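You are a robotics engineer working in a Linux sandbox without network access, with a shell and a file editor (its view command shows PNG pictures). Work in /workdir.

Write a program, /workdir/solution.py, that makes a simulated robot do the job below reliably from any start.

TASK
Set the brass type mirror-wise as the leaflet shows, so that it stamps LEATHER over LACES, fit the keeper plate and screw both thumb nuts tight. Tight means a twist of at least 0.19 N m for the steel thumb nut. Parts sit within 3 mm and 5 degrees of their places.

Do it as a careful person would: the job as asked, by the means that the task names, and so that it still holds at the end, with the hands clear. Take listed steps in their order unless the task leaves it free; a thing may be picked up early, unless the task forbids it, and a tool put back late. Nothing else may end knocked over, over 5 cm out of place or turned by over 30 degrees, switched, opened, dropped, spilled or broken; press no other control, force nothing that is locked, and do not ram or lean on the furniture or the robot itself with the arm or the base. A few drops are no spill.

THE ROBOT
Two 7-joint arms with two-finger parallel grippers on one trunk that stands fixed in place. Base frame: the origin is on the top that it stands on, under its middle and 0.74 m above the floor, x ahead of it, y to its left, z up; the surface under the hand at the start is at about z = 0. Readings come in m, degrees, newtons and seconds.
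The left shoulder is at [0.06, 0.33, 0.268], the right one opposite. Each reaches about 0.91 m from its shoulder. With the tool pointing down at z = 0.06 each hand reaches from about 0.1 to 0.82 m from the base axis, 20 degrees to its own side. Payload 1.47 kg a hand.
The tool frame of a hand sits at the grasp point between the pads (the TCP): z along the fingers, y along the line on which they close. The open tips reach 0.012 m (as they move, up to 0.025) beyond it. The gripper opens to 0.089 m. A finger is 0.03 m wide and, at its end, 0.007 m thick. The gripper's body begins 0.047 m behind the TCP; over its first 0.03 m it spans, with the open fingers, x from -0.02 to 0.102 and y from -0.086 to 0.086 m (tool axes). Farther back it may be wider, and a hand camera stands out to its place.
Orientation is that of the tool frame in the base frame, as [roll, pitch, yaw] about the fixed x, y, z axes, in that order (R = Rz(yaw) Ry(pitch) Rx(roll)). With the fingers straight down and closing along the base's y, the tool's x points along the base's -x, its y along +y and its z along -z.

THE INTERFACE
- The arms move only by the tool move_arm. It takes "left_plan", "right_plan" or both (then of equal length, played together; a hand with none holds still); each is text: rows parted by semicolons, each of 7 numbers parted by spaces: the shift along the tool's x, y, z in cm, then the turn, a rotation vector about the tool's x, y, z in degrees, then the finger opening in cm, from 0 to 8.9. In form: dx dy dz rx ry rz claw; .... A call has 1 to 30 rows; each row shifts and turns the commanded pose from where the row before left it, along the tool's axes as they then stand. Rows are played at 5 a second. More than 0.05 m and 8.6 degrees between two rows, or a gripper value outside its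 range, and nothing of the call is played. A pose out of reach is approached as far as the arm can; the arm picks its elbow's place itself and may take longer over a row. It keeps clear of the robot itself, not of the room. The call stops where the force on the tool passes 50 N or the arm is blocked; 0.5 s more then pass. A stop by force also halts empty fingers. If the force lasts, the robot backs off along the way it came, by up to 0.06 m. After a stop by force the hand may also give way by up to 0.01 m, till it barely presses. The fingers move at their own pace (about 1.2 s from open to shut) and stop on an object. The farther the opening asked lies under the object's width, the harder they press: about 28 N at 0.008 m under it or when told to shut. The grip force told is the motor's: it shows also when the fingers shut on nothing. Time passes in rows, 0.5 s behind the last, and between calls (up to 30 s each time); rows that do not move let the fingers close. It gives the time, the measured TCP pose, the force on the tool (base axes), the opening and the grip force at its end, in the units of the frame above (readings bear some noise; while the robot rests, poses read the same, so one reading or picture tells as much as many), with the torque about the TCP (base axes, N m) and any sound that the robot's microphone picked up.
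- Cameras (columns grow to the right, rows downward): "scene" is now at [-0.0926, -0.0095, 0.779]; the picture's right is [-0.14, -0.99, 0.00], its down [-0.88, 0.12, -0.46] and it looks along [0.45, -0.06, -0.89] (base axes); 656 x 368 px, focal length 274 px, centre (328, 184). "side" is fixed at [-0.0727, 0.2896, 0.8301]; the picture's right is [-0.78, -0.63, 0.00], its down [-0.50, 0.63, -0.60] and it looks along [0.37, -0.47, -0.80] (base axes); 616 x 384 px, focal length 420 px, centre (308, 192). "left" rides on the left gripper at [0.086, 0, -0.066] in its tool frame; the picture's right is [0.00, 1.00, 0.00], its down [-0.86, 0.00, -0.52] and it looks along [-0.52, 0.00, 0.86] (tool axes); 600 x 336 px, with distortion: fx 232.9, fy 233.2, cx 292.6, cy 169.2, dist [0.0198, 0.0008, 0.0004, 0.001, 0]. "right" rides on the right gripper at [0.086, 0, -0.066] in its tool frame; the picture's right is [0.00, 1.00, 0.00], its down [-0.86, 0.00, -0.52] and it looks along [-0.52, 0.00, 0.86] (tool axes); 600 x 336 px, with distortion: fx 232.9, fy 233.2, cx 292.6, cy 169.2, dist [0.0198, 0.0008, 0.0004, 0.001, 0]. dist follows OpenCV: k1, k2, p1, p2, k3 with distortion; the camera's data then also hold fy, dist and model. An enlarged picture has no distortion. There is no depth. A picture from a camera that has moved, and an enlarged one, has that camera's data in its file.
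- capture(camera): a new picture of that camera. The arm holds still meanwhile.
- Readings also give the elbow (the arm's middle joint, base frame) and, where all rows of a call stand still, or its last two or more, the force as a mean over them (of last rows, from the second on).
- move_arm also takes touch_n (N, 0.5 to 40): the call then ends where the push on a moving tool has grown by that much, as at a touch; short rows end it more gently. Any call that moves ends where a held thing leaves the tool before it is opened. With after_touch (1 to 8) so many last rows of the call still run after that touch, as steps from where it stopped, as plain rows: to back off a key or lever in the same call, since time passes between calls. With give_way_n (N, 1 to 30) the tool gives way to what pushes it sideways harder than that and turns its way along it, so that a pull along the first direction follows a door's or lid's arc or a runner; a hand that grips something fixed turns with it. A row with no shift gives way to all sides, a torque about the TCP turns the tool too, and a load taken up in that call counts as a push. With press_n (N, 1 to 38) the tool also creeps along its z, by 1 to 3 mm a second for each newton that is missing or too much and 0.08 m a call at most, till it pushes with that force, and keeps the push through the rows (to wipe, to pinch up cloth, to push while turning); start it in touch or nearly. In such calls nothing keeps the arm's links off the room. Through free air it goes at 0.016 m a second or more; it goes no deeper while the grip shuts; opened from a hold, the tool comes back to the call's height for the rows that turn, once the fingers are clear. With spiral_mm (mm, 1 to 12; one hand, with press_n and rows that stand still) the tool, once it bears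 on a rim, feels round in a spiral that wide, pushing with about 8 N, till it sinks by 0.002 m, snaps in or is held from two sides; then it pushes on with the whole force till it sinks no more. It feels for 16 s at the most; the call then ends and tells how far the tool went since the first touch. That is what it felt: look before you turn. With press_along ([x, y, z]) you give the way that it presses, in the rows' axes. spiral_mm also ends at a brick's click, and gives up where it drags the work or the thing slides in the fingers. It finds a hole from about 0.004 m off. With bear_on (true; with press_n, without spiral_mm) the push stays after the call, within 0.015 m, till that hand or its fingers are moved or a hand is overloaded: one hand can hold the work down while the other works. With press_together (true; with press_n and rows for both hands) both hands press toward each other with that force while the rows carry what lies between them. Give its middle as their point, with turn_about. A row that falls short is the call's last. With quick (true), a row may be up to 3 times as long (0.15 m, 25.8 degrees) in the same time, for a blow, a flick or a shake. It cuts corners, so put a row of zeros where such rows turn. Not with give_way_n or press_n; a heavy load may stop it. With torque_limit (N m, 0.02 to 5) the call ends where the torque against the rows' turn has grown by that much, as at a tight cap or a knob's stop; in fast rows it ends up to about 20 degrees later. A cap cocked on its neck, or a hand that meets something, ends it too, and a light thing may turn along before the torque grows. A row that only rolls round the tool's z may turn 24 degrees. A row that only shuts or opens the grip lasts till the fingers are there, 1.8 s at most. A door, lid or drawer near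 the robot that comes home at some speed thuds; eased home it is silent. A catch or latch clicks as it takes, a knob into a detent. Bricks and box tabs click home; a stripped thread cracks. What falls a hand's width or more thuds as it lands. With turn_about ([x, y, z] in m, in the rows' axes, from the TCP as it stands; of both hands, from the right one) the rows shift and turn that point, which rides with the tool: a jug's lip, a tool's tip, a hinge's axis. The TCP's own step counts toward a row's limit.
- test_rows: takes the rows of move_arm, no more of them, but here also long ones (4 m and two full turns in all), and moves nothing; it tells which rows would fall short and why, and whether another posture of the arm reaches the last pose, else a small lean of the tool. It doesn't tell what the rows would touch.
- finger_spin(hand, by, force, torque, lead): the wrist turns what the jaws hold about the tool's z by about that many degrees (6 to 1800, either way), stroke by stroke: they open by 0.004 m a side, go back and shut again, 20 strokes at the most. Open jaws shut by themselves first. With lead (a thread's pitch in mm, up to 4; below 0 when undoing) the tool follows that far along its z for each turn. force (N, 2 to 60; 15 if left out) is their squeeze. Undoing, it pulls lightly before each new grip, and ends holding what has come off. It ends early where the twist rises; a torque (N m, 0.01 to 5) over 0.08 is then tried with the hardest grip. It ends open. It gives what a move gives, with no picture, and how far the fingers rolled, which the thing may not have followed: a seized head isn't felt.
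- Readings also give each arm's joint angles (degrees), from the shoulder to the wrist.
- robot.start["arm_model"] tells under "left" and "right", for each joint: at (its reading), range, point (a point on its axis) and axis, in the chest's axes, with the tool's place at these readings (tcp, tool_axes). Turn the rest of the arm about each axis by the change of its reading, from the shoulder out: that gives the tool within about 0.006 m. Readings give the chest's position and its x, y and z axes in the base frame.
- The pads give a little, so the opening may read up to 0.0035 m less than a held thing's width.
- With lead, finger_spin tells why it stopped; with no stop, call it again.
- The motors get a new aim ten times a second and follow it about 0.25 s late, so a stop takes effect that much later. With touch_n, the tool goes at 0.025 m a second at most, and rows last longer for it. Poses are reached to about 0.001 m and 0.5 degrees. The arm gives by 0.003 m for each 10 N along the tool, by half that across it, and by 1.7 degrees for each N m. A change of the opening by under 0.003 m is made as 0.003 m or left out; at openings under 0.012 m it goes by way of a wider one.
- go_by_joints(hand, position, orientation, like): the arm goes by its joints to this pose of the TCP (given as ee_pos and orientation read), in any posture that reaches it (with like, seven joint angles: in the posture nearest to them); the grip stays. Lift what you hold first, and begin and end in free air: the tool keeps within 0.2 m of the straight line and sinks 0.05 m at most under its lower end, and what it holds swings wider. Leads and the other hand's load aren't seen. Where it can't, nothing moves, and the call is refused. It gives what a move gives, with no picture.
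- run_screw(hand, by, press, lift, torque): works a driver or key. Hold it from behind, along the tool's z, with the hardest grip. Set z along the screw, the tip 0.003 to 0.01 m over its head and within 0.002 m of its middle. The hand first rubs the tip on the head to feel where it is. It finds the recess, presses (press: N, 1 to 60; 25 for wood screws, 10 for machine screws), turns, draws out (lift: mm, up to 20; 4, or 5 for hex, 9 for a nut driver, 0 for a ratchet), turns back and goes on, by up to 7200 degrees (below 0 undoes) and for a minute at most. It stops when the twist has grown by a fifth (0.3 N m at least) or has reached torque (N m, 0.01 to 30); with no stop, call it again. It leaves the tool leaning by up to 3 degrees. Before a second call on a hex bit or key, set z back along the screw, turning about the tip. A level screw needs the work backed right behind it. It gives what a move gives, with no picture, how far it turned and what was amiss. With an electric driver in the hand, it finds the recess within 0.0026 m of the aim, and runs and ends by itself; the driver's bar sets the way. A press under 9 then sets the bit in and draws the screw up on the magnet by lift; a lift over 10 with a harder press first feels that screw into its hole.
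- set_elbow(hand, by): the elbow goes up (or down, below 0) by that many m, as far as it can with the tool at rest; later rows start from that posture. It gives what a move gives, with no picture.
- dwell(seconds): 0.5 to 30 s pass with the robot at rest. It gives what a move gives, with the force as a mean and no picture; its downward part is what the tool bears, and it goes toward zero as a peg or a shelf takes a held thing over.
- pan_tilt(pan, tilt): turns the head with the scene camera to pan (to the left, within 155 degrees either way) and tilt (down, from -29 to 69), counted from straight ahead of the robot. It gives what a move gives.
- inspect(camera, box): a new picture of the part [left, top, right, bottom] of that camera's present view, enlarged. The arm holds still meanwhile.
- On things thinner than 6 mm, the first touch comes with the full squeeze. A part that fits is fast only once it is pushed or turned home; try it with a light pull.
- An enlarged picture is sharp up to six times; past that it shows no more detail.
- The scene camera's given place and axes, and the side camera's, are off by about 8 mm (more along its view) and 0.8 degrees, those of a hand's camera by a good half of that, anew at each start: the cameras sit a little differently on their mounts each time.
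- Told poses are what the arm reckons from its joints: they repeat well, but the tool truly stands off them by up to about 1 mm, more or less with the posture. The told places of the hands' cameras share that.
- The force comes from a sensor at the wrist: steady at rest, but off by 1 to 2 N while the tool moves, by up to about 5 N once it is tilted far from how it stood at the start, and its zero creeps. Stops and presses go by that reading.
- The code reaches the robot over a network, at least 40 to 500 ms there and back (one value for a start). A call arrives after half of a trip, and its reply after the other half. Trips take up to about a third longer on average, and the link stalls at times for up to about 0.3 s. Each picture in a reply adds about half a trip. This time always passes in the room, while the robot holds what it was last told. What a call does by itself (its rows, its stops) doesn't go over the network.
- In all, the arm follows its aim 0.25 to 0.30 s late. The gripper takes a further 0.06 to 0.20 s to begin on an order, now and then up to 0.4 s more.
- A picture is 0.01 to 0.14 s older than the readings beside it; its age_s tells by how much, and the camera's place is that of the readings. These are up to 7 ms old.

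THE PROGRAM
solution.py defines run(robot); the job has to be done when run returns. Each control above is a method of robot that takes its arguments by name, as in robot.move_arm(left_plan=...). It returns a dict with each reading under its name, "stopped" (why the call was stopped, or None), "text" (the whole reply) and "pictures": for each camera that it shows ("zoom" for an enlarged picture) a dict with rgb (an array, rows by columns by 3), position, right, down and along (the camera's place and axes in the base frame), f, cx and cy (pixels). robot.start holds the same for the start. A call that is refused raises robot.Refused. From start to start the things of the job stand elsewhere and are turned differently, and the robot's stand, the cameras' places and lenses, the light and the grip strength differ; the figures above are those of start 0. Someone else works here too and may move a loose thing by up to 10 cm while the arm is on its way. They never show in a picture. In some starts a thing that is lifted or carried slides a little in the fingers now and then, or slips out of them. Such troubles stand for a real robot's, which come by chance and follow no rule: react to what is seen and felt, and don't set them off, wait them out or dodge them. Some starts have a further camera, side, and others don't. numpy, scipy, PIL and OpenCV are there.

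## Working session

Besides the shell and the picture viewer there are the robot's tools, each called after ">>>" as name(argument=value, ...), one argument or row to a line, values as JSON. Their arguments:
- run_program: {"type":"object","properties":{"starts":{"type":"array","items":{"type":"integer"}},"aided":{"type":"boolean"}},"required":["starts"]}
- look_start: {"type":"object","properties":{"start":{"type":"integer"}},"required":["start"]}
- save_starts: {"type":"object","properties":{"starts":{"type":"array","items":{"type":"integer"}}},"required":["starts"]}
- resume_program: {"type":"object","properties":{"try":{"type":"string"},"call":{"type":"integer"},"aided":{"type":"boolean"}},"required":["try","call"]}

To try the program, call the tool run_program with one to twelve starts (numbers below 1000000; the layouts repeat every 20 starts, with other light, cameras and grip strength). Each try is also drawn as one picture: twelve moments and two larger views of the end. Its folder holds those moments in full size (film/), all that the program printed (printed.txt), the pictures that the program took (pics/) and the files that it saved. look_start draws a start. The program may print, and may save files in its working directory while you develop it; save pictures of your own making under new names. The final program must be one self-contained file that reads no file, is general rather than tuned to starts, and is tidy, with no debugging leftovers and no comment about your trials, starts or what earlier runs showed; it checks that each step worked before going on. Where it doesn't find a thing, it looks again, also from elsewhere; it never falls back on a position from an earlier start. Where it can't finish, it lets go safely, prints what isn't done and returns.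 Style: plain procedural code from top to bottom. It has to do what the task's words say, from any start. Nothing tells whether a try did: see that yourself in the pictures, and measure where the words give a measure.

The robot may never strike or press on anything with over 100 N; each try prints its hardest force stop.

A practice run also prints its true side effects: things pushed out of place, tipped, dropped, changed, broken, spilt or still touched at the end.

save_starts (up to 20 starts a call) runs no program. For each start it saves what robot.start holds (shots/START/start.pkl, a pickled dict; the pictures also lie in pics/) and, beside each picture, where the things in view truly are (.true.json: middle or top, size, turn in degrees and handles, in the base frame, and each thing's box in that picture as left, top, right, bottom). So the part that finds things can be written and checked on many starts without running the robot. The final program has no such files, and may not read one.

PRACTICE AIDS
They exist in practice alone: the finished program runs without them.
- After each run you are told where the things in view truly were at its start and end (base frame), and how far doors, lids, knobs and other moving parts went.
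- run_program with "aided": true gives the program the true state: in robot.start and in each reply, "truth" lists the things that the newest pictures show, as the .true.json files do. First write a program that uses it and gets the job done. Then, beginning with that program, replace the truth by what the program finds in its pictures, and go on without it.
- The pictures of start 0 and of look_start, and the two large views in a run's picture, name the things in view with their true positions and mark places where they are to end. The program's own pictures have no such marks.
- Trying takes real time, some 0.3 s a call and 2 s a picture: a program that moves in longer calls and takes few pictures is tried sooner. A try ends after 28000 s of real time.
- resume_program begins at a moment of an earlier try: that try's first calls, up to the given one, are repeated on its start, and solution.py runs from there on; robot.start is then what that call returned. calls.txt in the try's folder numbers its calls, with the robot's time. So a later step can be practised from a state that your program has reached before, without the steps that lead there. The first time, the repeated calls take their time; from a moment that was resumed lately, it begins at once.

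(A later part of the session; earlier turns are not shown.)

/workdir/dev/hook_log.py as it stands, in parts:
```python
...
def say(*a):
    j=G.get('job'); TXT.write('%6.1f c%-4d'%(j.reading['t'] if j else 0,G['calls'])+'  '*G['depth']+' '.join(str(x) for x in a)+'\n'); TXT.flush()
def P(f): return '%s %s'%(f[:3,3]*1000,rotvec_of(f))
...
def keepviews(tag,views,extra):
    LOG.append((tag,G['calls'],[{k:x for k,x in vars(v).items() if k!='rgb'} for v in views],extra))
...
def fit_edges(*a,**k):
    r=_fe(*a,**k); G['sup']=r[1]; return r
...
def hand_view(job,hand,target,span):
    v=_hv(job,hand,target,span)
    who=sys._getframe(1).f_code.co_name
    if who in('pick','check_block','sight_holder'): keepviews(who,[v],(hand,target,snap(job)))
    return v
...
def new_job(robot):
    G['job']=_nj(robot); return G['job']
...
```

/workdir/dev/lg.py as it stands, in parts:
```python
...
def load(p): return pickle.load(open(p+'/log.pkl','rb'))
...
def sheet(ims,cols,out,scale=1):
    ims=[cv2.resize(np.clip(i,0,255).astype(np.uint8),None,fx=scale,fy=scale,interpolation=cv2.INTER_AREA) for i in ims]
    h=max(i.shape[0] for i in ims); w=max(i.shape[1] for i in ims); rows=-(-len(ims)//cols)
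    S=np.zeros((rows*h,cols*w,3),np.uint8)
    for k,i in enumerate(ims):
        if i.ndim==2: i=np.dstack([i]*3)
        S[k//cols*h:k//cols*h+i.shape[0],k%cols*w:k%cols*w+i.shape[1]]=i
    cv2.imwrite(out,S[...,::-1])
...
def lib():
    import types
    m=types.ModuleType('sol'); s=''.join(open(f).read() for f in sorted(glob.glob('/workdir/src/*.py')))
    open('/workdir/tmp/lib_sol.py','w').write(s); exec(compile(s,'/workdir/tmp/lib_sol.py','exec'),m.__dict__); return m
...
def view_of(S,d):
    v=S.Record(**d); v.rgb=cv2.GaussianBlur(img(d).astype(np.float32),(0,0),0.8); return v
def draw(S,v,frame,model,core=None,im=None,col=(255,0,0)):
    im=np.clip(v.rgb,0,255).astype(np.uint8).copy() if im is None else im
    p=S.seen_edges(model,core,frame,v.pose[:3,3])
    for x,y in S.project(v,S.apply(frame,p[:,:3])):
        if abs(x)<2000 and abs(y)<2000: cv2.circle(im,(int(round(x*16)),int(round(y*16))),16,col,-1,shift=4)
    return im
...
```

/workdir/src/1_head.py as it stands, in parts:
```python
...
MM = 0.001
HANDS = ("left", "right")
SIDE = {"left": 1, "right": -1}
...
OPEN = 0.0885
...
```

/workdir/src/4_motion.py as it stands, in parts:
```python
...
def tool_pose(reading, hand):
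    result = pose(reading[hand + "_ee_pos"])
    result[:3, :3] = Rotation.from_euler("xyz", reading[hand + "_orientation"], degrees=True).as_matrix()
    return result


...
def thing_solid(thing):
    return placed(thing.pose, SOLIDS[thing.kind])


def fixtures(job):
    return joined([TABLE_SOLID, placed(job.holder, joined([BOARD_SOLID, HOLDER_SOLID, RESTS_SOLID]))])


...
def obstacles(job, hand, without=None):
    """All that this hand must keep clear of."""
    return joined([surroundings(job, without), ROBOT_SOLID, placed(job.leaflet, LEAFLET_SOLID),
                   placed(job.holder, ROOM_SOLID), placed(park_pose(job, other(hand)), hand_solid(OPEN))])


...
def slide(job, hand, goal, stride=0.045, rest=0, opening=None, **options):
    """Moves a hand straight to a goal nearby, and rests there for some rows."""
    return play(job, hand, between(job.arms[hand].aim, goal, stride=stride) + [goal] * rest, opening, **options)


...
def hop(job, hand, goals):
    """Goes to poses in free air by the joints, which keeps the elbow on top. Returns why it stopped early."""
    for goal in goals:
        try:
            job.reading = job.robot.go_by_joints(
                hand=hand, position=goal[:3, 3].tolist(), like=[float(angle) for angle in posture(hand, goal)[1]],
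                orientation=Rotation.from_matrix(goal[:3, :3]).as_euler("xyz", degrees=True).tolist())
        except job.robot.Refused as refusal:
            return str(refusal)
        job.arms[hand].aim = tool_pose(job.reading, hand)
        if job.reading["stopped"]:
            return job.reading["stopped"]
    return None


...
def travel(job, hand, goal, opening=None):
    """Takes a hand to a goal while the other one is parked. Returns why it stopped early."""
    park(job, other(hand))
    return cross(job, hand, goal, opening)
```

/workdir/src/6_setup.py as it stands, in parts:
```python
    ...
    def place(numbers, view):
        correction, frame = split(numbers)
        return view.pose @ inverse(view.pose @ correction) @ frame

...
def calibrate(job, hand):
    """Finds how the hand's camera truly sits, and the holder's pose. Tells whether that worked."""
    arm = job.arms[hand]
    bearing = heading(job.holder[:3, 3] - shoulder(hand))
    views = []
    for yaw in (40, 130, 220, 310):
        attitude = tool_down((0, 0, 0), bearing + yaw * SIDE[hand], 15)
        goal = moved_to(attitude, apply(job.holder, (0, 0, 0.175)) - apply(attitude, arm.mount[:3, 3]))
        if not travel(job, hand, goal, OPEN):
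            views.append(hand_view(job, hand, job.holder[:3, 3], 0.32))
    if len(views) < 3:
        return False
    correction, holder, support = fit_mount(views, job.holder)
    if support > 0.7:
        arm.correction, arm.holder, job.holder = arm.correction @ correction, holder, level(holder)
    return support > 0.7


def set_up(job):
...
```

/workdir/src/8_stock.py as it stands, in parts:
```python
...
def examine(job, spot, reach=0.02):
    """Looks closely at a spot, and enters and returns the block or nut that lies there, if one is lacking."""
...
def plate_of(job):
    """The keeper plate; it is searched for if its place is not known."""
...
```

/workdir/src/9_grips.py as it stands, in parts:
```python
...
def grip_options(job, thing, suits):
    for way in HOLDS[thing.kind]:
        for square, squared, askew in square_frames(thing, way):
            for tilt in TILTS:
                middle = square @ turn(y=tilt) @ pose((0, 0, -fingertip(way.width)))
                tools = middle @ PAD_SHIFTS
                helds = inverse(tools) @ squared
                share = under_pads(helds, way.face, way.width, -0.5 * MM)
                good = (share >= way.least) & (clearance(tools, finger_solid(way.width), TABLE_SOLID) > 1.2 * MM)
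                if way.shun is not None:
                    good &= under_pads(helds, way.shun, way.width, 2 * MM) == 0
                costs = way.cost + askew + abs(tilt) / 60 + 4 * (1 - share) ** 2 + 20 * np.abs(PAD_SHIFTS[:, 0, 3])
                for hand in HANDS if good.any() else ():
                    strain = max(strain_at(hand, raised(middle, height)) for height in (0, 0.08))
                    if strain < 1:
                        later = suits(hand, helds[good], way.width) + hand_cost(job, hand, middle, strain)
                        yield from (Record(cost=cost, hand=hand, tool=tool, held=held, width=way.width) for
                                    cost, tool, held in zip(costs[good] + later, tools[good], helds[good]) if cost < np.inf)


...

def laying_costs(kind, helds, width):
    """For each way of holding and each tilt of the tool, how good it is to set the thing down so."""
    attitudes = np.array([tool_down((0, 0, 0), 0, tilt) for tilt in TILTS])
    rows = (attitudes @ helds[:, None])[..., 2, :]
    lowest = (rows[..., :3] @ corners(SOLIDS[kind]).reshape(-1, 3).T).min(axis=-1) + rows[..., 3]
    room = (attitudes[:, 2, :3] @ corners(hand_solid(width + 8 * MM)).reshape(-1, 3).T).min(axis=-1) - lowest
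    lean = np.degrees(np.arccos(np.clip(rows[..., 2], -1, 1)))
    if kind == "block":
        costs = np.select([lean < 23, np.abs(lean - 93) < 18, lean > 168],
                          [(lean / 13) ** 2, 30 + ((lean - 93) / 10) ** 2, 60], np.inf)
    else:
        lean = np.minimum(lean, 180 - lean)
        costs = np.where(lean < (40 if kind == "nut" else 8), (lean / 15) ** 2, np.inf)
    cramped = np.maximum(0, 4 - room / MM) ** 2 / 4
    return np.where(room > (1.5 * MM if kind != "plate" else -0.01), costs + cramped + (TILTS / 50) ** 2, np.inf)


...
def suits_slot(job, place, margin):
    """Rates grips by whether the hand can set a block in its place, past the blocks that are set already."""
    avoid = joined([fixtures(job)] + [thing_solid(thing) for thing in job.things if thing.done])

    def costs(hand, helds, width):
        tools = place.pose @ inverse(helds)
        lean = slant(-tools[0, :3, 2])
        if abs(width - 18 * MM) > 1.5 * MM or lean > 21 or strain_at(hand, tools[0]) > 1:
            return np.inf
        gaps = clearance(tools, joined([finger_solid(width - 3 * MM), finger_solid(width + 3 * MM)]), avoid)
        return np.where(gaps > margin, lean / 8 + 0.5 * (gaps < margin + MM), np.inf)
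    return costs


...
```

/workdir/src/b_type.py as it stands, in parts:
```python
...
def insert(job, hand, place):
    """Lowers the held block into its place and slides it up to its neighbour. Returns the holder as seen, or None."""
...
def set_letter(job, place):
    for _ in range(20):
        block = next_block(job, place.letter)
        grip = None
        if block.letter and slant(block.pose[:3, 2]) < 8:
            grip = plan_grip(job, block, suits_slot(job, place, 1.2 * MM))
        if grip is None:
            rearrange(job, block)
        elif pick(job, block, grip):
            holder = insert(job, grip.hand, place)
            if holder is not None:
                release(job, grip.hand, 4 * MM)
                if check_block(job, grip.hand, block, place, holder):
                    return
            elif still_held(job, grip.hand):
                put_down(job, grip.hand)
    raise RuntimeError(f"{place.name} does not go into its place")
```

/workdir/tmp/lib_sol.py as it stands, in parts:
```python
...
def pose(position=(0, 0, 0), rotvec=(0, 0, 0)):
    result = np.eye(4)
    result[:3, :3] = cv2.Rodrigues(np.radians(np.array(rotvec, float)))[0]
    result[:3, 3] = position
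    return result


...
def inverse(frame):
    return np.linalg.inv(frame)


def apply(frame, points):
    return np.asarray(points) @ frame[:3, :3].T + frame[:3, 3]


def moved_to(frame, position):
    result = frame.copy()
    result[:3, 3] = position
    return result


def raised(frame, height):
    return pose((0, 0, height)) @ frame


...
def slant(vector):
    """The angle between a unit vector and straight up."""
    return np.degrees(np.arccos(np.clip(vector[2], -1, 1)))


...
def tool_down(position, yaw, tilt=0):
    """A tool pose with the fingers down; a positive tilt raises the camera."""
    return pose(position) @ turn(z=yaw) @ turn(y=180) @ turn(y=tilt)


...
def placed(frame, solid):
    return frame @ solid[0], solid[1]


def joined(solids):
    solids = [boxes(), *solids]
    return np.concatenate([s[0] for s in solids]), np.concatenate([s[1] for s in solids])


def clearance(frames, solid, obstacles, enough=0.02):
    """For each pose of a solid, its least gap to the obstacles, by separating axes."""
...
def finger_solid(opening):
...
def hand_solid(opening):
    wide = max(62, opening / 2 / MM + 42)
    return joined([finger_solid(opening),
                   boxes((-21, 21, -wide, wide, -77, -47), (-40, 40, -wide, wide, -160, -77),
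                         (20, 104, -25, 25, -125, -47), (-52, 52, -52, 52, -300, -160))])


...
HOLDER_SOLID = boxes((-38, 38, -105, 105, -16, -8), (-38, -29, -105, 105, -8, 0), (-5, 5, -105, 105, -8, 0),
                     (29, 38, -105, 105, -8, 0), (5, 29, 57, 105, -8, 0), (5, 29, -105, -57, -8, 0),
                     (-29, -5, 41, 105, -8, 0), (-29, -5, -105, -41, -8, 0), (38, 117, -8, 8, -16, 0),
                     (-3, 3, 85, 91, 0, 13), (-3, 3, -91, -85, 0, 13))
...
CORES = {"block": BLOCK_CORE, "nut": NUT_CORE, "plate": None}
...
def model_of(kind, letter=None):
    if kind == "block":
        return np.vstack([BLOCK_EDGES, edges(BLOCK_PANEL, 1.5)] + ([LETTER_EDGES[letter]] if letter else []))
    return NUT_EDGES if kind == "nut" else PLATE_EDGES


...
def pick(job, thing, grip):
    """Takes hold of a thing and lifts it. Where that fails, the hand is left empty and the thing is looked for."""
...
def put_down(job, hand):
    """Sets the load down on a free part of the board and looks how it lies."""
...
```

```bash
cd /workdir && cat > dev/brief.sh <<'EOF'
#!/bin/bash
# brief.sh run : the unusual lines of a log
grep -E "set_letter|FAILED|False|SOUND|cross|out of reach|None$|rearrange|Error|end cpu|spin|start_nut|tighten|nut_on|plate" $1/log.txt | grep -v "overviews False" | cut -c1-${2:-150}
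EOF
chmod +x dev/brief.sh; for s in 1 4 7; do echo start $s; grep -h "in hand" runs/014_start$s/log.txt | head -12 | sed 's/.*shift//' | tr '\n' ';' | sed 's/rot \[[^]]*\]//g'; echo; grep -h "sits" runs/014_start$s/log.txt | sed 's/.*sits//' | sed 's/\] \[.*/]/' | tr '\n' ';'; echo; done; head -24 runs/014_start1/log.txt | cut -c1-150;  dev/brief.sh runs/014_start7 | head -60
```

```text
start 1
 [0.5 0.4 1. ]  sup 0.88; [ 0.9  0.4 -0. ]  sup 0.88; [ 0.8  0.6 -0. ]  sup 0.88; [0.2 0.6 4.1]  sup 0.86; [0.4 0.4 0. ]  sup 0.98; [1.7 0.4 0. ]  sup 0.92; [0.1 0.3 0. ]  sup 0.71; [0.8 0.1 0. ]  sup 0.84; [-3.6  0.2  1.3]  sup 0.79; [0.4 0.1 0. ]  sup 0.94; [ 1.1  0.4 -0. ]  sup 0.79; [-0.1  0.5  0. ]  sup 0.87;
 True L [-0.5 -0.1 -0. ]; True E [-0.5 -0.6  0. ]; True A [-0.3 -0.5 -0. ]; True T [-0.3  0.   0. ]; True H [-0.2 -0.3 -0. ]; True E [-0.1 -0.2 -0. ]; True R [-0.6 -0.5  0. ];
start 4
 [ 1.4  1.3 -0.3]  sup 0.84; [1.  1.4 0.7]  sup 0.86; [1.1 1.4 0. ]  sup 0.83; [0.2 1.4 0. ]  sup 0.77; [0.5 1.1 0. ]  sup 0.79; [1.5 0.4 0. ]  sup 0.79; [1.  0.3 0. ]  sup 0.73; [-0.3  1.4  0.7]  sup 0.61; [ 0.  0. -0.]  sup 0.75; [ 0.  0. -0.]  sup 0.76; [ 0.1  1.4 -0. ]  sup 0.84; [-0.1  0.   0. ]  sup 0.87;
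 True L [-1.4  0.7 -0. ]; True E [-0.5 -0.4  0. ]; True A [-1.1 -0.3 -0. ]; True T [-0.4 -0.2  0. ]; True H [-0.7 -0.5  0. ]; True E [-0.7 -0.4  0. ]; True R [-1.3 -0.4 -0. ]; True L [-0.5 -0.1 -0. ];
start 7
 [-0.5  0.2  0. ]  sup 0.83; [-0. -0. -0.]  sup 0.83; [-0.1  0.  -0. ]  sup 0.83; [ 0.  0. -0.]  sup 0.84; [ 0.1 -0.  -0. ]  sup 0.81; [-1.8  0.1 -0. ]  sup 0.90; [-1.6 -0.   0. ]  sup 0.89; [-0.3  0.2  0. ]  sup 0.94; [-1.   0.9 -0. ]  sup 0.85; [-6.8  0.1  3.8]  sup 0.60; [-6.1  0.1  5.8]  sup 0.83; [0.  0.8 0.9]  sup 0.88;
 True L [-1.  -0.1 -0. ]; True E [-0.6 -0.1 -0. ]; True A [-0.5 -0.1  0. ]; True T [-0.1 -0.3  0. ]; True H [-0.6  0.1  0. ]; True E [-0.6 -0.1 -0. ]; True R [-0.5  0.   0. ]; True L [-0.7 -0.3  0. ];
  78.6 c47  set_letter letter 1 of LEATHER
  78.6 c47    overviews False
 108.1 c66    = examine_plate plate None [199.4  64.7  23.4] tilt1 yaw0.6 s0.93
 108.1 c66    overviews False
 142.3 c89    = examine [ 358.7 -218.4] -> block E [ 359.  -219.8   26.2] tilt0 yaw58.3 s1.17
 159.5 c98    = examine [ 448.1 -153.1] -> None
 175.4 c107   = examine [ 359.5 -132.9] -> block L [ 360.5 -133.5   26.2] tilt0 yaw82.9 s1.00
 187.3 c116   = examine [452.2 -99.1] -> block R [ 460.3 -105.    12.2] tilt0 yaw40.2 s0.98
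 203.0 c125   = examine [389.2 -96.6] -> block C [393.  -95.7  26.2] tilt0 yaw-58.3 s1.13
 216.5 c135   = examine [222.5 -75.5] -> block A [218.  -63.6  26.2] tilt0 yaw179.3 s1.13
 231.8 c145   = examine [466.9 -58.5] -> block None [475.3 -61.5  10.5] tilt101 yaw85.4 s1.16
 244.2 c154   = examine [481.2  27.1] -> block None [486.1  27.1  12.2] tilt180 yaw91.1 s1.03
 258.3 c163   = examine [456.6 100.4] -> block None [465.7 108.5   8. ] tilt90 yaw14.5 s1.04
 272.5 c172   = examine [434.7 206.8] -> block E [439.5 209.9  26.2] tilt0 yaw95.3 s0.95
 297.1 c189   = cross it found no way there; nothing moved
 297.1 c189   = examine [277.1 222. ] -> block L [275.7 231.3  26.2] tilt0 yaw-169.5 s1.17
 310.0 c198   = examine [431.4 241.2] -> block S [441.3 244.6  26.2] tilt0 yaw70.5 s1.17
 333.1 c213   = cross it found no way there; nothing moved
 333.1 c213   = examine [201.5 288.9] -> nut None [203.3 288.2  19. ] tilt0 yaw-50.0 s0.93
 358.0 c229   = examine [282.2 334.5] -> block T [282.9 328.6  26.2] tilt0 yaw-144.5 s1.11
 358.0 c229   overviews False
 380.8 c245   = examine [ 449.7 -162.1] -> nut None [ 450.9 -159.8   12.7] tilt54 yaw1.1 s0.74
 380.8 c245   pick block L [275.7 231.3  26.2] tilt0 yaw-169.5 s1.17 | right w18 open27 tilt0 cost0.5 held [ 0.   0.  24.1]
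 406.2 c257   = pick True w18.2
  60.1 c46  set_letter letter 1 of LEATHER
  83.7 c65    = examine_plate plate None [200.   65.8  23.4] tilt1 yaw-0.0 s0.95
 292.0 c245   = examine [ 166.2 -120.3] -> None
 316.3 c264   = examine [ 170.6 -231.3] -> None
 334.3 c278   = examine [535.2 -83.1] -> None
 346.9 c288   = examine [ 443.6 -231.5] -> None
 368.5 c304   = examine [550.4  48.8] -> None
 397.9 c326   = examine [565.4 104.3] -> None
 445.9 c365     = cross it found no way there; nothing moved
 445.9 c365   = pick False w27.2
 448.9 c367     = cross it found no way there; nothing moved
 448.9 c367   = pick False w27.2
 448.9 c368     = cross it found no way there; nothing moved
 448.9 c368   = pick False w27.2
 448.9 c369     = cross it found no way there; nothing moved
 448.9 c369   = pick False w27.2
 448.9 c370     = cross it found no way there; nothing moved
 448.9 c370   = pick False w27.2
 448.9 c371     = cross it found no way there; nothing moved
 448.9 c371   = pick False w27.2
 526.6 c436   = insert FAILED
 581.4 c478 set_letter letter 2 of LEATHER
 617.4 c506 set_letter letter 3 of LEATHER
 649.9 c530 set_letter letter 4 of LEATHER
 699.3 c567 set_letter letter 5 of LEATHER
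 699.3 c567   rearrange block None [478.4 -88.7   8. ] tilt90 yaw3.3 s1.30
 732.3 c594   rearrange block None [415.5 -82.5  22. ] tilt90 yaw52.0 s1.18
 774.5 c623   rearrange block None [470.4 263.4   8. ] tilt90 yaw7.0 s1.19
 831.8 c663   rearrange block None [467.1  51.1  10.5] tilt101 yaw90.4 s1.19
 871.5 c693   rearrange block None [351.3 -83.4  24.5] tilt101 yaw105.0 s1.19
 886.8 c704       = cross it found no way there; nothing moved
 944.7 c748 set_letter letter 6 of LEATHER
 995.0 c788 set_letter letter 7 of LEATHER
 995.0 c788   rearrange block None [413.4 -90.2  22. ] tilt90 yaw35.7 s1.20
1072.3 c845 set_letter letter 1 of LACES
1072.3 c845   rearrange block None [395. 304.  22.] tilt90 yaw-152.8 s1.18
1112.1 c874   rearrange block None [ 475.8 -133.9   10.5] tilt101 yaw63.8 s1.18
1235.9 c969 set_letter letter 2 of LACES
1235.9 c969   rearrange block A [ 386.9 -218.4   26.2] tilt0 yaw-112.6 s1.18
1273.6 c999   rearrange block A [ 395.4 -204.    26.2] tilt0 yaw-105.7 s1.19
1310.0 c1026  rearrange block A [ 397.5 -203.4   26.2] tilt0 yaw-104.8 s1.17
1349.1 c1054  rearrange block A [ 395.5 -203.5   26.2] tilt0 yaw-104.7 s1.18
1388.0 c1081  rearrange block A [ 396.4 -203.9   26.2] tilt0 yaw-105.1 s1.18
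1428.1 c1109  rearrange block A [ 395.9 -203.8   26.2] tilt0 yaw-104.9 s1.18
1468.4 c1137  rearrange block A [ 394.4 -203.2   26.2] tilt0 yaw-105.2 s1.19
1505.4 c1163  rearrange block A [ 395.1 -203.5   26.2] tilt0 yaw-105.3 s1.19
1545.3 c1191  rearrange block A [ 396.8 -204.3   26.2] tilt0 yaw-105.0 s1.17
1583.2 c1219  rearrange block A [ 395.1 -202.9   26.2] tilt0 yaw-105.1 s1.18
1621.8 c1247  rearrange block A [ 395.8 -203.4   26.2] tilt0 yaw-105.3 s1.18
1658.7 c1275  rearrange block A [ 396.9 -203.2   26.2] tilt0 yaw-104.8 s1.17
1694.7 c1303  rearrange block A [ 395.3 -203.    26.2] tilt0 yaw-105.4 s1.19
1732.7 c1331  rearrange block A [ 396.8 -203.3   26.2] tilt0 yaw-104.9 s1.17
1768.7 c1359  rearrange block A [ 397.5 -203.8   26.2] tilt0 yaw-105.0 s1.17
1806.5 c1386  rearrange block A [ 396.7 -203.3   26.2] tilt0 yaw-104.7 s1.17
1841.9 c1414  rearrange block A [ 396.3 -203.7   26.2] tilt0 yaw-105.3 s1.18
1877.7 c1441  rearrange block A [ 395.3 -202.9   26.2] tilt0 yaw-104.8 s1.17
1915.9 c1469  rearrange block A [ 395.7 -204.1   26.2] tilt0 yaw-105.4 s1.19
1953.3 c1497  rearrange block A [ 395.4 -204.    26.2] tilt0 yaw-105.2 s1.18
    set_letter(job, place)
  File "solution.py", line 1502, in set_letter
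```

```bash
cd /workdir && sed -n 22,52p runs/014_start7/log.txt | cut -c1-170; grep -E "c(18[0-9]|21[0-2]) " runs/014_start1/joints.txt; grep -E "c(36[0-9]|37[0-5]) " runs/014_start7/joints.txt;  sed -n 1,30p runs/014_start4/joints.txt | grep -v HOP; python3 -c "
import pickle;s=pickle.load(open('shots/0/start.pkl','rb'));m=s['arm_model']['left'];print({k:v for k,v in m.items() if k in('range','at')})"
```

```text
 334.3 c278   = examine [535.2 -83.1] -> None
 346.9 c288   = examine [ 443.6 -231.5] -> None
 368.5 c304   = examine [550.4  48.8] -> None
 397.9 c326   = examine [565.4 104.3] -> None
 427.8 c353   = examine [274.7 389.6] -> nut None [266.6 389.4   5. ] tilt0 yaw25.5 s0.86
 427.8 c353   pick block L [210.3 277.3  26.2] tilt0 yaw120.3 s1.29 | right w18 open27 tilt0 cost1.3 held [ 0.  -0.  24.1]
 445.9 c365     = cross it found no way there; nothing moved
 445.9 c365   = pick False w27.2
 445.9 c365   pick block L [210.3 277.3  26.2] tilt0 yaw120.3 s1.29 | right w18 open27 tilt0 cost1.1 held [ 0.   0.  24.1]
 448.9 c367     = cross it found no way there; nothing moved
 448.9 c367   = pick False w27.2
 448.9 c367   pick block L [210.3 277.3  26.2] tilt0 yaw120.3 s1.29 | right w18 open27 tilt0 cost2.7 held [ 0.  -0.  24.1]
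 448.9 c368     = cross it found no way there; nothing moved
 448.9 c368   = pick False w27.2
 448.9 c368   pick block L [210.3 277.3  26.2] tilt0 yaw120.3 s1.29 | right w18 open27 tilt0 cost2.8 held [ 0.   0.  24.1]
 448.9 c369     = cross it found no way there; nothing moved
 448.9 c369   = pick False w27.2
 448.9 c369   pick block L [210.3 277.3  26.2] tilt0 yaw120.3 s1.29 | right w18 open27 tilt0 cost4.7 held [ 0.  -0.  24.1]
 448.9 c370     = cross it found no way there; nothing moved
 448.9 c370   = pick False w27.2
 448.9 c370   pick block L [210.3 277.3  26.2] tilt0 yaw120.3 s1.29 | right w18 open27 tilt0 cost4.8 held [ 0.   0.  24.1]
 448.9 c371     = cross it found no way there; nothing moved
 448.9 c371   = pick False w27.2
 448.9 c371   pick block L [210.3 277.3  26.2] tilt0 yaw120.3 s1.29 | left w18 open27 tilt20 cost6.0 held [ 8.   0.  26.1]
 475.2 c390   = pick True w18.0
 482.6 c396   in hand True shift [-0.5  0.2  0. ] rot [-0.1  0.4  0.4] sup 0.83
 482.6 c397   = sight_holder [0.9 0.  0. ] [ 0.  -0.   0.1] sup 0.99
 489.8 c402     move left {'touch_n': 8} err [ 1.2 -0.3 10.9] F [-1.3  0.6  0.6] w18.0 TOUCH
 493.9 c407   in hand True shift [-0. -0. -0.] rot [-0.1  0.2  0.3] sup 0.83
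 493.9 c408   = sight_holder [0.9 0.  0. ] [ 0. -0.  0.] sup 1.00
 501.3 c413     move left {'touch_n': 8} err [ 1.2 -0.2 10.7] F [-1.1  0.7 -0.2] w18.0 TOUCH
287 c180 HOP r j [ 35 -33   1 158   1  55  36] like [ 36 -33   0 158   0  55  36] None
289 c181 HOP r j [ 50 -19   2 150   1  49  52] like [ 52 -19   0 150   0  49  52] None
290 c182 HOP r j [ 62  -4   2 138   0  46  63] like [ 63  -4   0 138   0  46  63] None
292 c183 HOP r j [ 70  11   1 121   0  48  71] like [ 71  11   0 121   0  47  71] None
293 c184 r j [ 70  11   1 122   0  47  71] el [  96 -228  545] tcp [220 132 123] yaw 180 tilt 0 st 0.60 roll 71 
296 c186 HOP r j [69 28  1 96 -1 56 71] like [70 29  0 96  0 55 70] None
297 c187 r j [69 28  1 96 -1 55 70] el [ 126 -156  500] tcp [262 222 123] yaw 180 tilt 0 st 0.54 roll 70 
330 c210 HOP r j [ 35 -10   2 143   0  47   0] like [ 37 -10   0 143   0  47   0] None
332 c211 HOP r j [ 59  -7  -8 143   8  42 -20] like [ 51  -7   0 143   0  42 -21] None
333 c212 HOP r j [ 66   0  -2 138  19  36 -44] like [ 64   0   0 138   0  36 -44] None
441 c360 HOP r j [ 18 -38   0 159   0  59 -16] like [ 18 -38   0 159   0  59 -16] None
442 c361 HOP r j [ 38 -29   1 155   0  54 -13] like [ 39 -29   0 155   0  54 -13] None
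443 c362 HOP r j [ 52 -14   2 145   1  49 -15] like [ 54 -14   0 145   0  49 -15] None
445 c363 HOP r j [ 57   2   7 130   0  48 -21] like [ 64   2   0 130   0  48 -22] None
446 c364 HOP r j [ 71  18   0 111   0  51 -32] like [ 71  18   0 111   0  51 -32] None
449 c366 HOP r j [74 27  0 99  0 54 52] like [74 27  0 99  0 54 52] None
453 c372 HOP r j [ 69   8  -2 123   1  48  49] like [ 67   9   0 123   0  49  49] None
454 c373 HOP r j [ 63  -9  -6 141  -1  48  44] like [ 58  -9   0 141   0  48  43] None
455 c374 HOP r j [ 41 -25   2 153   1  52  32] like [ 43 -25   0 153   0  53  32] None
456 c375 HOP r j [ 21 -37   0 159   1  59  14] like [ 22 -37   0 158   0  59  15] None
14 c10 r j [-24 -26   0 147   0  60 -24] el [ -15 -297  554] tcp [ 360 -463  200] yaw -180 tilt 0 st 0.46 roll -24 
22 c15 l j [  28   14    6  117    7   62 -153] el [165 267 539] tcp [419  54 119] yaw -3 tilt 15 st 0.43 roll -154 
26 c18 l j [ 44 -15 -15 154  17  34 -78] el [ 52 357 564] tcp [358 124 118] yaw 87 tilt 15 st 0.73 roll -82 
31 c21 l j [ 37 -19  18 158 -11  31  61] el [ 11 346 561] tcp [286  62 119] yaw 177 tilt 15 st 0.76 roll 69 
36 c24 l j [ 56  12  -2 119 -10  61 147] el [125 237 543] tcp [349 -10 119] yaw -93 tilt 15 st 0.45 roll 147 
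48 c32 l j [-39 -13  -2 135  -1  57 -40] el [ 48 322 565] tcp [360 585 200] yaw -180 tilt 0 st 0.49 roll -40 
58 c38 r j [  42   30    5   93    6   70 -150] el [ 199 -197  495] tcp [414  82 119] yaw 14 tilt 15 st 0.58 roll -151 
{'at': [42.25, -14.09, -4.26, 111.41, -1.03, 82.59, -141.72], 'range': [[-175.0, 175.0], [-116.0, 118.0], [-175.0, 175.0], [-3.0, 181.0], [-175.0, 175.0], [-95.0, 178.0], [-175.0, 175.0]]}
```

```bash
cd /workdir && sed -n 52,72p runs/014_start7/log.txt | cut -c1-170; python3 - <<'EOF'
p='src/9_grips.py'; s=open(p).read()
a=s.index("                        yield from (Record(cost=cost"); b=s.index("def laying_costs")
s=s[:a]+'''                        yield Record(hand=hand, costs=costs[good] + later, tools=tools[good], helds=helds[good], way=way)


def plan_grip(job, thing, suits):
    """The best grip on a thing, or None. suits(hand, helds, width) gives what each way of holding costs later on."""
    avoid = {hand: obstacles(job, hand, thing) for hand in HANDS}
    best, least = None, np.inf
    for group in sorted(grip_options(job, thing, suits), key=lambda option: option.costs.min()):
        width = group.way.width
        for spare, extra in ((9 * MM, 0), (5.5 * MM, 1.5)):
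            worth = np.flatnonzero(group.costs + extra < least)
            if len(worth):
                solid = joined([hand_solid(width + spare), finger_solid(width)])
                gaps = np.minimum(*(clearance(raised(group.tools[worth], height), solid, avoid[group.hand], 4 * MM)
                                    for height in (0, 0.012)))
                costs = np.where(gaps > MM, group.costs[worth] + extra + (4 - gaps / MM) ** 2 / 8, np.inf)
                if costs.min() < least:
                    k, least = worth[costs.argmin()], costs.min()
                    best = Record(hand=group.hand, tool=group.tools[k], held=group.helds[k], width=width,
                                  opening=width + spare, cost=least)
    return best


'''+s[b:]
s=s.replace('''        tools = place.pose @ inverse(helds)
        lean = slant(-tools[0, :3, 2])
''','''        centred = helds.copy()
        centred[:, 1, 3] = 0
        tools = place.pose @ pose((margin, 0, 0)) @ inverse(centred)
        lean = slant(-tools[0, :3, 2])
''')
s=s.replace('''        gaps = clearance(tools, joined([finger_solid(width - 3 * MM), finger_solid(width + 3 * MM)]), avoid)
        return np.where(gaps > margin, lean / 8 + 0.5 * (gaps < margin + MM), np.inf)''','''        gaps = clearance(tools, joined([finger_solid(width - 3 * MM), finger_solid(width + 2 * MM)]), avoid)
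        return np.where(gaps > margin / 3, lean / 4, np.inf)''')
s=s.replace('''    avoid = joined([fixtures(job)] + [thing_solid(thing) for thing in job.things if thing.done])
''','''    done = [thing_solid(thing) for thing in job.things if thing.done]
    avoid = joined([placed(job.holder @ pose((0, -margin, 0)), HOLDER_SOLID), *done])
''')
open(p,'w').write(s)
p='src/b_type.py'; s=open(p).read()
s=s.replace("suits_slot(job, place, 1.2 * MM)","suits_slot(job, place, 2 * MM)")
open(p,'w').write(s)
p='src/4_motion.py'; s=open(p).read()
s=s.replace('''        except job.robot.Refused as refusal:
            return str(refusal)
        job.arms[hand].aim = tool_pose(job.reading, hand)
        if job.reading["stopped"]:
            return job.reading["stopped"]
''','''            job.arms[hand].aim, stopped = tool_pose(job.reading, hand), job.reading["stopped"]
        except job.robot.Refused:  # near the other arm, only rows are allowed
            stopped = slide(job, hand, goal)
        if stopped:
            return stopped
''')
open(p,'w').write(s)
p='src/6_setup.py'; s=open(p).read()
s=s.replace('''        attitude = tool_down((0, 0, 0), bearing + yaw * SIDE[hand], 15)
        goal = moved_to(attitude, apply(job.holder, (0, 0, 0.175)) - apply(attitude, arm.mount[:3, 3]))
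        if not travel(job, hand, goal, OPEN):
            views.append(hand_view(job, hand, job.holder[:3, 3], 0.32))
    if len(views) < 3:
''','''        for tilt, centred, height in ((15, arm.mount[:3, 3], 0.175), (0, (0, 0, 0), 0.085)):
            attitude = tool_down((0, 0, 0), bearing + yaw * SIDE[hand], tilt)
            goal = moved_to(attitude, apply(job.holder, (0, 0, height)) - apply(attitude, centred))
            if not travel(job, hand, goal, OPEN):
                views.append(hand_view(job, hand, job.holder[:3, 3], 0.32))
    if len(views) < 6:
''')
open(p,'w').write(s)
EOF
cat > dev/hook_cal.py <<'EOF'
def run(robot):
    job=new_job(robot)
    global fit_mount
    fm=fit_mount
    def fit_mount(views,holder):
        r=fm(views,holder); keepviews('cal',views,(holder,)); say('cal',len(views),P(r[0]),P(r[1]),'%.2f'%r[2]); return r
    set_up(job)
    T=[t for t in robot.start['truth'] if 'block' in t['name'] and abs(t['centre'][2]-0.026)<0.001 and t['centre'][0]>0.27]
    say('truth holder',[(t['centre'],t.get('turn_deg',t.get('turn'))) for t in robot.start['truth'] if 'holder' in t['name']])
    plate_of(job)
    T.sort(key=lambda t:-min(np.linalg.norm(np.subtract(t['centre'],u['centre'])) for u in robot.start['truth'] if u is not t))
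    for hand,t in zip(HANDS,T):
        b=examine(job,np.array(t['centre'])); say('truth',np.array(t['centre'])*1000)
        if b is None: continue
        g=plan_grip(job,b,lambda h,helds,w:(0 if h==hand and abs(w-0.018)<1e-4 else np.inf))
        if g and pick(job,b,g): put_down(job,hand)
EOF
cat dev/hook_cal.py dev/hook_log.py > tmp/h.py && python3 dev/build.py tmp/h.py
```

```text
 501.3 c413     move left {'touch_n': 8} err [ 1.2 -0.2 10.7] F [-1.1  0.7 -0.2] w18.0 TOUCH
 505.4 c418   in hand True shift [-0.1  0.  -0. ] rot [-0.1  0.2  0.4] sup 0.83
 505.4 c419   = sight_holder [ 1.  0. -0.] [ 0.  -0.   0.1] sup 0.98
 512.5 c424     move left {'touch_n': 8} err [ 0.5  0.3 10.8] F [-1.4  0.8  0.7] w18.0 TOUCH
 518.2 c429   in hand True shift [ 0.  0. -0.] rot [-0.1  0.1  0. ] sup 0.84
 518.2 c430   = sight_holder [1.1 0.  0. ] [ 0.  -0.   0.1] sup 0.98
 525.6 c435     move left {'touch_n': 8} err [ 0.3 -0.3 10.2] F [-1.5  0.7 -0.4] w18.0 TOUCH
 526.6 c436   = insert FAILED
 526.6 c436   put_down left
 530.9 c440     in hand True shift [ 0.1 -0.  -0. ] rot [-0.1  0.1  0.1] sup 0.81
 535.5 c442       move left {'touch_n': 4} err [ 0.3 -0.6  4. ] F [-1.1  0.   0.3] w18.0 TOUCH
 548.6 c454     = examine [319.7 -84.4] -> block L [320.9 -85.2  26.2] tilt0 yaw-136.0 s1.16
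 548.6 c454   pick block L [320.9 -85.2  26.2] tilt0 yaw-136.0 s1.16 | left w18 open27 tilt0 cost0.5 held [ 0.  -0.  24.1]
 562.4 c462   = pick True w18.0
 566.2 c466   in hand True shift [-1.8  0.1 -0. ] rot [-0.  -0.1  0.1] sup 0.90
 566.2 c467   = sight_holder [ 0.5  0.  -0. ] [ 0. -0.  0.] sup 1.00
 574.9 c472     move left {'touch_n': 8} err [-0.6 -0.4  1.7] F [-1.5  1.1  2.5] w18.0 
 578.0 c474     move left {'touch_n': 3} err [-0.8  2.1  0.1] F [-0.8  1.2 -1. ] w18.0 TOUCH
 581.4 c478   sits True L [-1.  -0.1 -0. ] [-0.   0.2 -0.2]
 581.4 c478 set_letter letter 2 of LEATHER
 581.4 c478   pick block E [439.8 165.9  26.2] tilt0 yaw-170.0 s1.18 | left w18 open27 tilt0 cost1.5 held [-11.    0.   24.1]
```

>>> run_program(
  starts=[4,1],
  aided=true,
)

```text
start 4: the program ran to its end; ended at 268 s after 183 calls; force stops 0; side effects: none; picture: runs/015_start4/film.png
truly, at the start (base frame, m): type holder middle [0.389, 0.065, 0.029], turned -90.0 degrees; letter l block middle [0.39, -0.095, 0.026], turned -90.0 degrees; letter e block middle [0.442, 0.258, 0.026], turned -112.0 degrees; letter a block middle [0.489, -0.212, 0.026], turned -110.0 degrees; letter t block middle [0.316, 0.281, 0.026], turned -85.0 degrees; letter h block middle [0.514, 0.051, 0.008], turned -16.0 degrees; letter e block middle [0.433, 0.213, 0.026], turned 102.0 degrees; letter r block middle [0.45, -0.15, 0.026], turned -90.0 degrees; letter l block middle [0.292, 0.387, 0.008], turned 98.0 degrees; letter a block middle [0.511, -0.033, 0.012], turned 122.0 degrees; letter c block middle [0.492, 0.264, 0.026], turned -15.0 degrees; letter e block middle [0.307, -0.213, 0.026], turned 50.0 degrees; letter s block middle [0.536, 0.196, 0.011], turned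 -103.0 degrees; blue keeper plate middle [0.25, 0.065, 0.024], turned -90.0 degrees; steel thumb nut middle [0.26, 0.3, 0.019], turned 157.0 degrees; steel thumb nut middle [0.219, -0.1, 0.019], turned -57.0 degrees
truly, at the end (base frame, m): type holder middle [0.389, 0.065, 0.029], turned -90.0 degrees; letter l block middle [0.384, -0.1, 0.026], turned -90.0 degrees; letter e block middle [0.442, 0.258, 0.026], turned -112.0 degrees; letter a block middle [0.489, -0.212, 0.026], turned -110.0 degrees; letter t block middle [0.316, 0.281, 0.026], turned -85.0 degrees; letter h block middle [0.514, 0.051, 0.008], turned -16.0 degrees; letter e block middle [0.433, 0.213, 0.026], turned 102.0 degrees; letter r block middle [0.45, -0.15, 0.026], turned -90.0 degrees; letter l block middle [0.292, 0.387, 0.008], turned 98.0 degrees; letter a block middle [0.511, -0.033, 0.012], turned 122.0 degrees; letter c block middle [0.492, 0.264, 0.026], turned -15.0 degrees; letter e block middle [0.34, -0.205, 0.026], turned 45.0 degrees; letter s block middle [0.536, 0.196, 0.011], turned -103.0 degrees; blue keeper plate middle [0.25, 0.065, 0.024], turned -90.0 degrees; steel thumb nut middle [0.26, 0.3, 0.019], turned 157.0 degrees; steel thumb nut middle [0.219, -0.1, 0.019], turned -57.0 degrees

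start 1: the program ran to its end; ended at 306 s after 192 calls; force stops 0; side effects: none; picture: runs/015_start1/film.png
truly, at the start (base frame, m): type holder middle [0.339, 0.065, 0.029], turned -90.0 degrees; letter l block middle [0.363, -0.134, 0.026], turned 82.0 degrees; letter e block middle [0.441, 0.21, 0.026], turned 95.0 degrees; letter a block middle [0.22, -0.064, 0.026], turned 179.0 degrees; letter t block middle [0.285, 0.329, 0.026], turned -145.0 degrees; letter h block middle [0.488, 0.027, 0.012], turned -89.0 degrees; letter e block middle [0.468, 0.108, 0.008], turned -51.0 degrees; letter r block middle [0.462, -0.105, 0.012], turned 40.0 degrees; letter l block middle [0.277, 0.232, 0.026], turned -170.0 degrees; letter a block middle [0.477, -0.062, 0.011], turned 85.0 degrees; letter c block middle [0.395, -0.096, 0.026], turned -59.0 degrees; letter e block middle [0.361, -0.22, 0.026], turned 58.0 degrees; letter s block middle [0.442, 0.245, 0.026], turned 70.0 degrees; blue keeper plate middle [0.2, 0.065, 0.024], turned -90.0 degrees; steel thumb nut middle [0.204, 0.289, 0.019], turned -149.0 degrees; steel thumb nut middle [0.452, -0.159, 0.013], turned 116.0 degrees
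truly, at the end (base frame, m): type holder middle [0.339, 0.065, 0.029], turned -90.0 degrees; letter l block middle [0.363, -0.134, 0.026], turned 82.0 degrees; letter e block middle [0.441, 0.21, 0.026], turned 95.0 degrees; letter a block middle [0.22, -0.064, 0.026], turned 179.0 degrees; letter t block middle [0.364, 0.319, 0.026], turned -135.0 degrees; letter h block middle [0.488, 0.027, 0.012], turned -89.0 degrees; letter e block middle [0.468, 0.108, 0.008], turned -51.0 degrees; letter r block middle [0.462, -0.105, 0.012], turned 40.0 degrees; letter l block middle [0.35, 0.23, 0.026], turned -165.0 degrees; letter a block middle [0.477, -0.062, 0.011], turned 85.0 degrees; letter c block middle [0.395, -0.096, 0.026], turned -59.0 degrees; letter e block middle [0.361, -0.22, 0.026], turned 58.0 degrees; letter s block middle [0.442, 0.245, 0.026], turned 70.0 degrees; blue keeper plate middle [0.2, 0.065, 0.024], turned -90.0 degrees; steel thumb nut middle [0.204, 0.289, 0.019], turned -149.0 degrees; steel thumb nut middle [0.452, -0.159, 0.013], turned 116.0 degrees
```

```bash
cd /workdir && for s in 4 1; do grep -E "cal|truth|examine|in hand|pick " runs/015_start$s/log.txt | cut -c13-170; done
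```

```text
cal 8 [-3.  -1.3  3.6] [ 0.3 -0.6 -0.3] [350.   65.6  30. ] [-0.1 -0.   0.1] 0.99
cal 8 [ 4.8  3.6 -1. ] [-0.4  0.5  0.1] [349.1  66.1  30. ] [-0.  -0.1 -0.1] 0.99
truth holder [([0.389, 0.065, 0.029], None)]
= examine_plate plate None [248.9  66.3  23.7] tilt2 yaw-0.0 s0.93
= examine [ 307. -213.] -> block E [ 307.1 -212.2   26.2] tilt0 yaw49.9 s1.12
truth [ 307. -213.   26.]
pick block E [ 307.1 -212.2   26.2] tilt0 yaw49.9 s1.12 | left w18 open27 tilt0 cost0.6 held [ 0.   0.  24.1]
= pick True w18.1
  in hand True shift [0.  1.3 0. ] rot [ 0.1 -0.5 -0.1] sup 0.89
  = examine [ 338.6 -203.9] -> block E [ 339.8 -204.7   26.2] tilt0 yaw45.2 s1.12
= examine [390. -95.] -> block L [390.1 -94.1  26.2] tilt0 yaw-90.0 s1.11
truth [390. -95.  26.]
pick block L [390.1 -94.1  26.2] tilt0 yaw-90.0 s1.11 | right w18 open27 tilt5 cost1.2 held [-0.   0.  24.1]
= pick True w18.1
  in hand True shift [ 0.8 -0.2  0. ] rot [-0.   0.2 -0. ] sup 0.84
  = examine [383.8 -99. ] -> block L [383.4 -99.2  26.2] tilt0 yaw-89.8 s1.15
cal 8 [ 1.7  2.9 -9.8] [ 0.5 -0.3  0.3] [298.4  65.2  30. ] [ 0.  -0.1  0.2] 0.99
cal 8 [-1.7  1.4 -4.7] [-0.   0.3  0.3] [299.5  64.7  30. ] [0.  0.  0.2] 0.99
truth holder [([0.339, 0.065, 0.029], None)]
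= examine_plate plate None [199.3  64.8  23.4] tilt1 yaw0.3 s0.93
= examine [277. 232.] -> block L [276.3 231.6  26.2] tilt0 yaw-169.8 s1.15
truth [277. 232.  26.]
pick block L [276.3 231.6  26.2] tilt0 yaw-169.8 s1.15 | left w18 open27 tilt5 cost1.4 held [ 0.   0.  24.1]
= pick True w18.2
  in hand True shift [2.2 0.2 0. ] rot [ 0.  -0.6 -0.1] sup 0.90
  = examine [349.  229.8] -> block L [348.3 229.7  26.2] tilt0 yaw-164.8 s1.16
= examine [285. 329.] -> block T [283.  328.5  26.2] tilt0 yaw-145.0 s1.28
truth [285. 329.  26.]
pick block T [283.  328.5  26.2] tilt0 yaw-145.0 s1.28 | right w18 open27 tilt15 cost1.7 held [ 0.  -0.  26.1]
= pick True w18.2
  in hand True shift [ 2.5 -0.1  0. ] rot [ 0.   0.1 -0. ] sup 0.99
  = examine [363.8 319.9] -> block T [361.9 318.8  26.2] tilt0 yaw-134.8 s1.12
```

```bash
cd /workdir && cat > dev/t_ih2.py <<'EOF'
import sys; sys.path.insert(0,'/workdir/dev')
from lg import *
np.set_printoptions(precision=1,suppress=True,linewidth=200)
S=lib(); MM=.001
for r in sys.argv[1:]:
    L,J=load(r); out={'left':[],'right':[]}
    for tag,call,views,extra in L:
        if tag!='inhand': continue
        hand,job,held=extra; arm=job.arms[hand]; th=arm.load
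        if th.kind!='block' or not th.letter: continue
        v=view_of(S,views[0]); m=S.model_of(th.kind,th.letter); c=S.CORES[th.kind]; g=arm.grip.held
        def place(n,_=None): return v.tool@S.moved_to(S.pose(rotvec=n[3:])@g,g[:3,3]+n[:3]*MM)
        n,s=S.fit_edges([v],m,c,place,np.array((1.5,.7,2,.3,2,.7)),np.array((2,1.2,.8,.5,.5))*MM)
        out[hand].append('(%.1f %.1f r%.0f %.2f)'%(n[0],n[2],n[4],s))
    for h in out: print(r[-7:],h,' '.join(out[h][:14]))
EOF
OMP_NUM_THREADS=1 python3 dev/t_ih2.py runs/011_start0 runs/014_start[147] runs/015*; cat > dev/t_sh.py <<'EOF'
import sys; sys.path.insert(0,'/workdir/dev')
from lg import *
S=lib(); L,J=load(sys.argv[1]); ims=[]
for tag,call,views,extra in L:
    if str(call) not in sys.argv[2:]: continue
    for d in views:
        v=view_of(S,d); job=[x for x in extra if hasattr(x,'arms')][0]
        hand=extra[0] if isinstance(extra[0],str) else 'left'; arm=job.arms[hand]
        im=draw(S,v,arm.holder,np.vstack([S.HOLDER_OUTLINE,S.HOLDER_SLOTS]),col=(0,255,0))
        if arm.load is not None: im=draw(S,v,v.tool@(extra[2] if tag=='inhand' else arm.grip.held),S.model_of(arm.load.kind,arm.load.letter),S.CORES[arm.load.kind],im)
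        for t in job.things: im=draw(S,v,t.pose,S.model_of(t.kind,t.letter),S.CORES[t.kind],im,col=(0,120,255))
        ims.append(im)
sheet(ims,2,'/workdir/tmp/m.png',1)
EOF
python3 dev/t_sh.py runs/014_start7 396 397
```

```text
_start0 left (0.6 -1.6 r-1 0.50) (0.7 1.0 r-0 0.91) (-0.2 0.1 r-1 0.89) (-0.1 0.1 r-0 0.89) (-0.1 0.1 r0 0.88) (-0.1 0.1 r0 0.84) (0.3 0.1 r-1 0.86) (1.1 -0.7 r-1 0.90) (-0.3 0.2 r-0 0.41) (1.2 0.0 r-0 0.87) (1.1 -0.9 r-1 0.89)
_start0 right (-0.8 1.0 r0 0.43) (1.1 -0.6 r-0 0.91) (1.2 0.0 r-1 0.82) (0.3 -0.3 r-0 0.86) (1.3 0.2 r-0 0.87) (-0.1 0.0 r-0 0.87) (0.5 -0.2 r-0 0.86) (0.3 0.0 r-1 0.88) (1.5 -0.1 r0 0.88) (0.2 -0.1 r-0 0.88) (1.1 0.5 r0 0.88) (-0.1 0.1 r-0 0.94) (0.9 -0.2 r0 0.88) (0.5 -0.4 r-0 0.93)
_start1 left (1.2 -0.1 r-0 0.79) (-0.2 0.1 r1 0.88) (1.7 -0.4 r-0 0.93) (1.5 -0.2 r-0 0.81) (1.0 0.0 r-0 0.81) (1.1 -0.5 r-0 0.84) (1.8 0.4 r-1 0.84)
_start1 right (-0.1 0.1 r0 0.67) (0.9 0.0 r-0 0.88) (1.0 -0.2 r0 0.90) (0.6 -0.2 r-0 0.40)
_start4 left (1.0 0.2 r-1 0.65) (-1.2 -0.0 r-1 0.62) (0.6 0.5 r-0 0.84) (-0.0 0.2 r-0 0.81) (0.1 0.4 r-0 0.57) (0.1 -0.1 r-0 0.76) (0.2 -0.1 r0 0.75) (0.1 -0.1 r0 0.86) (-0.1 0.1 r-0 0.88) (-0.1 0.1 r-0 0.89) (0.4 0.8 r-2 0.54) (-1.4 1.1 r-0 0.79) (0.2 0.0 r-0 0.85)
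_start4 right (0.5 -0.3 r0 0.84) (0.9 -0.2 r0 0.83) (1.5 0.2 r1 0.86) (1.5 -0.3 r0 0.86) (0.9 0.3 r0 0.86) (1.3 -0.0 r1 0.86) (0.9 0.2 r0 0.85) (1.0 0.4 r-0 0.83) (1.1 0.2 r-0 0.88) (1.6 0.3 r0 0.86) (1.5 0.1 r0 0.84) (1.7 -0.2 r0 0.85) (1.5 -1.0 r0 0.83) (1.6 -0.3 r0 0.84)
_start7 left (-0.6 0.0 r0 0.84) (-0.0 0.0 r0 0.83) (0.0 -0.1 r0 0.84) (0.1 -0.1 r0 0.84) (0.1 -0.1 r0 0.81) (-1.2 -0.7 r-1 0.92) (-1.5 -0.1 r-1 0.91) (-0.5 0.3 r-1 0.93) (-0.1 -0.2 r-0 0.83) (-0.7 0.8 r-0 0.90) (-0.8 0.8 r0 0.86) (-0.6 -0.3 r-0 0.93)
_start7 right (-0.8 -0.2 r-0 0.87) (-0.6 -0.5 r-1 0.77) (0.2 -0.2 r-0 0.88) (0.0 -0.2 r-0 0.82) (0.2 -0.2 r-0 0.81) (0.1 0.6 r-2 0.73) (-0.8 -1.2 r0 0.79) (-0.2 0.7 r-1 0.73) (-0.7 -0.3 r-0 0.79) (-1.5 -0.3 r-0 0.79) (-0.3 0.9 r-1 0.78) (-0.5 0.6 r-1 0.81) (-0.2 0.4 r-1 0.74) (0.4 0.7 r-2 0.77)
_start1 left (1.6 0.8 r-0 0.80)
_start1 right (2.3 0.1 r0 0.98)
_start4 left (-0.1 0.2 r-0 0.87)
_start4 right (0.6 0.2 r0 0.84)
```

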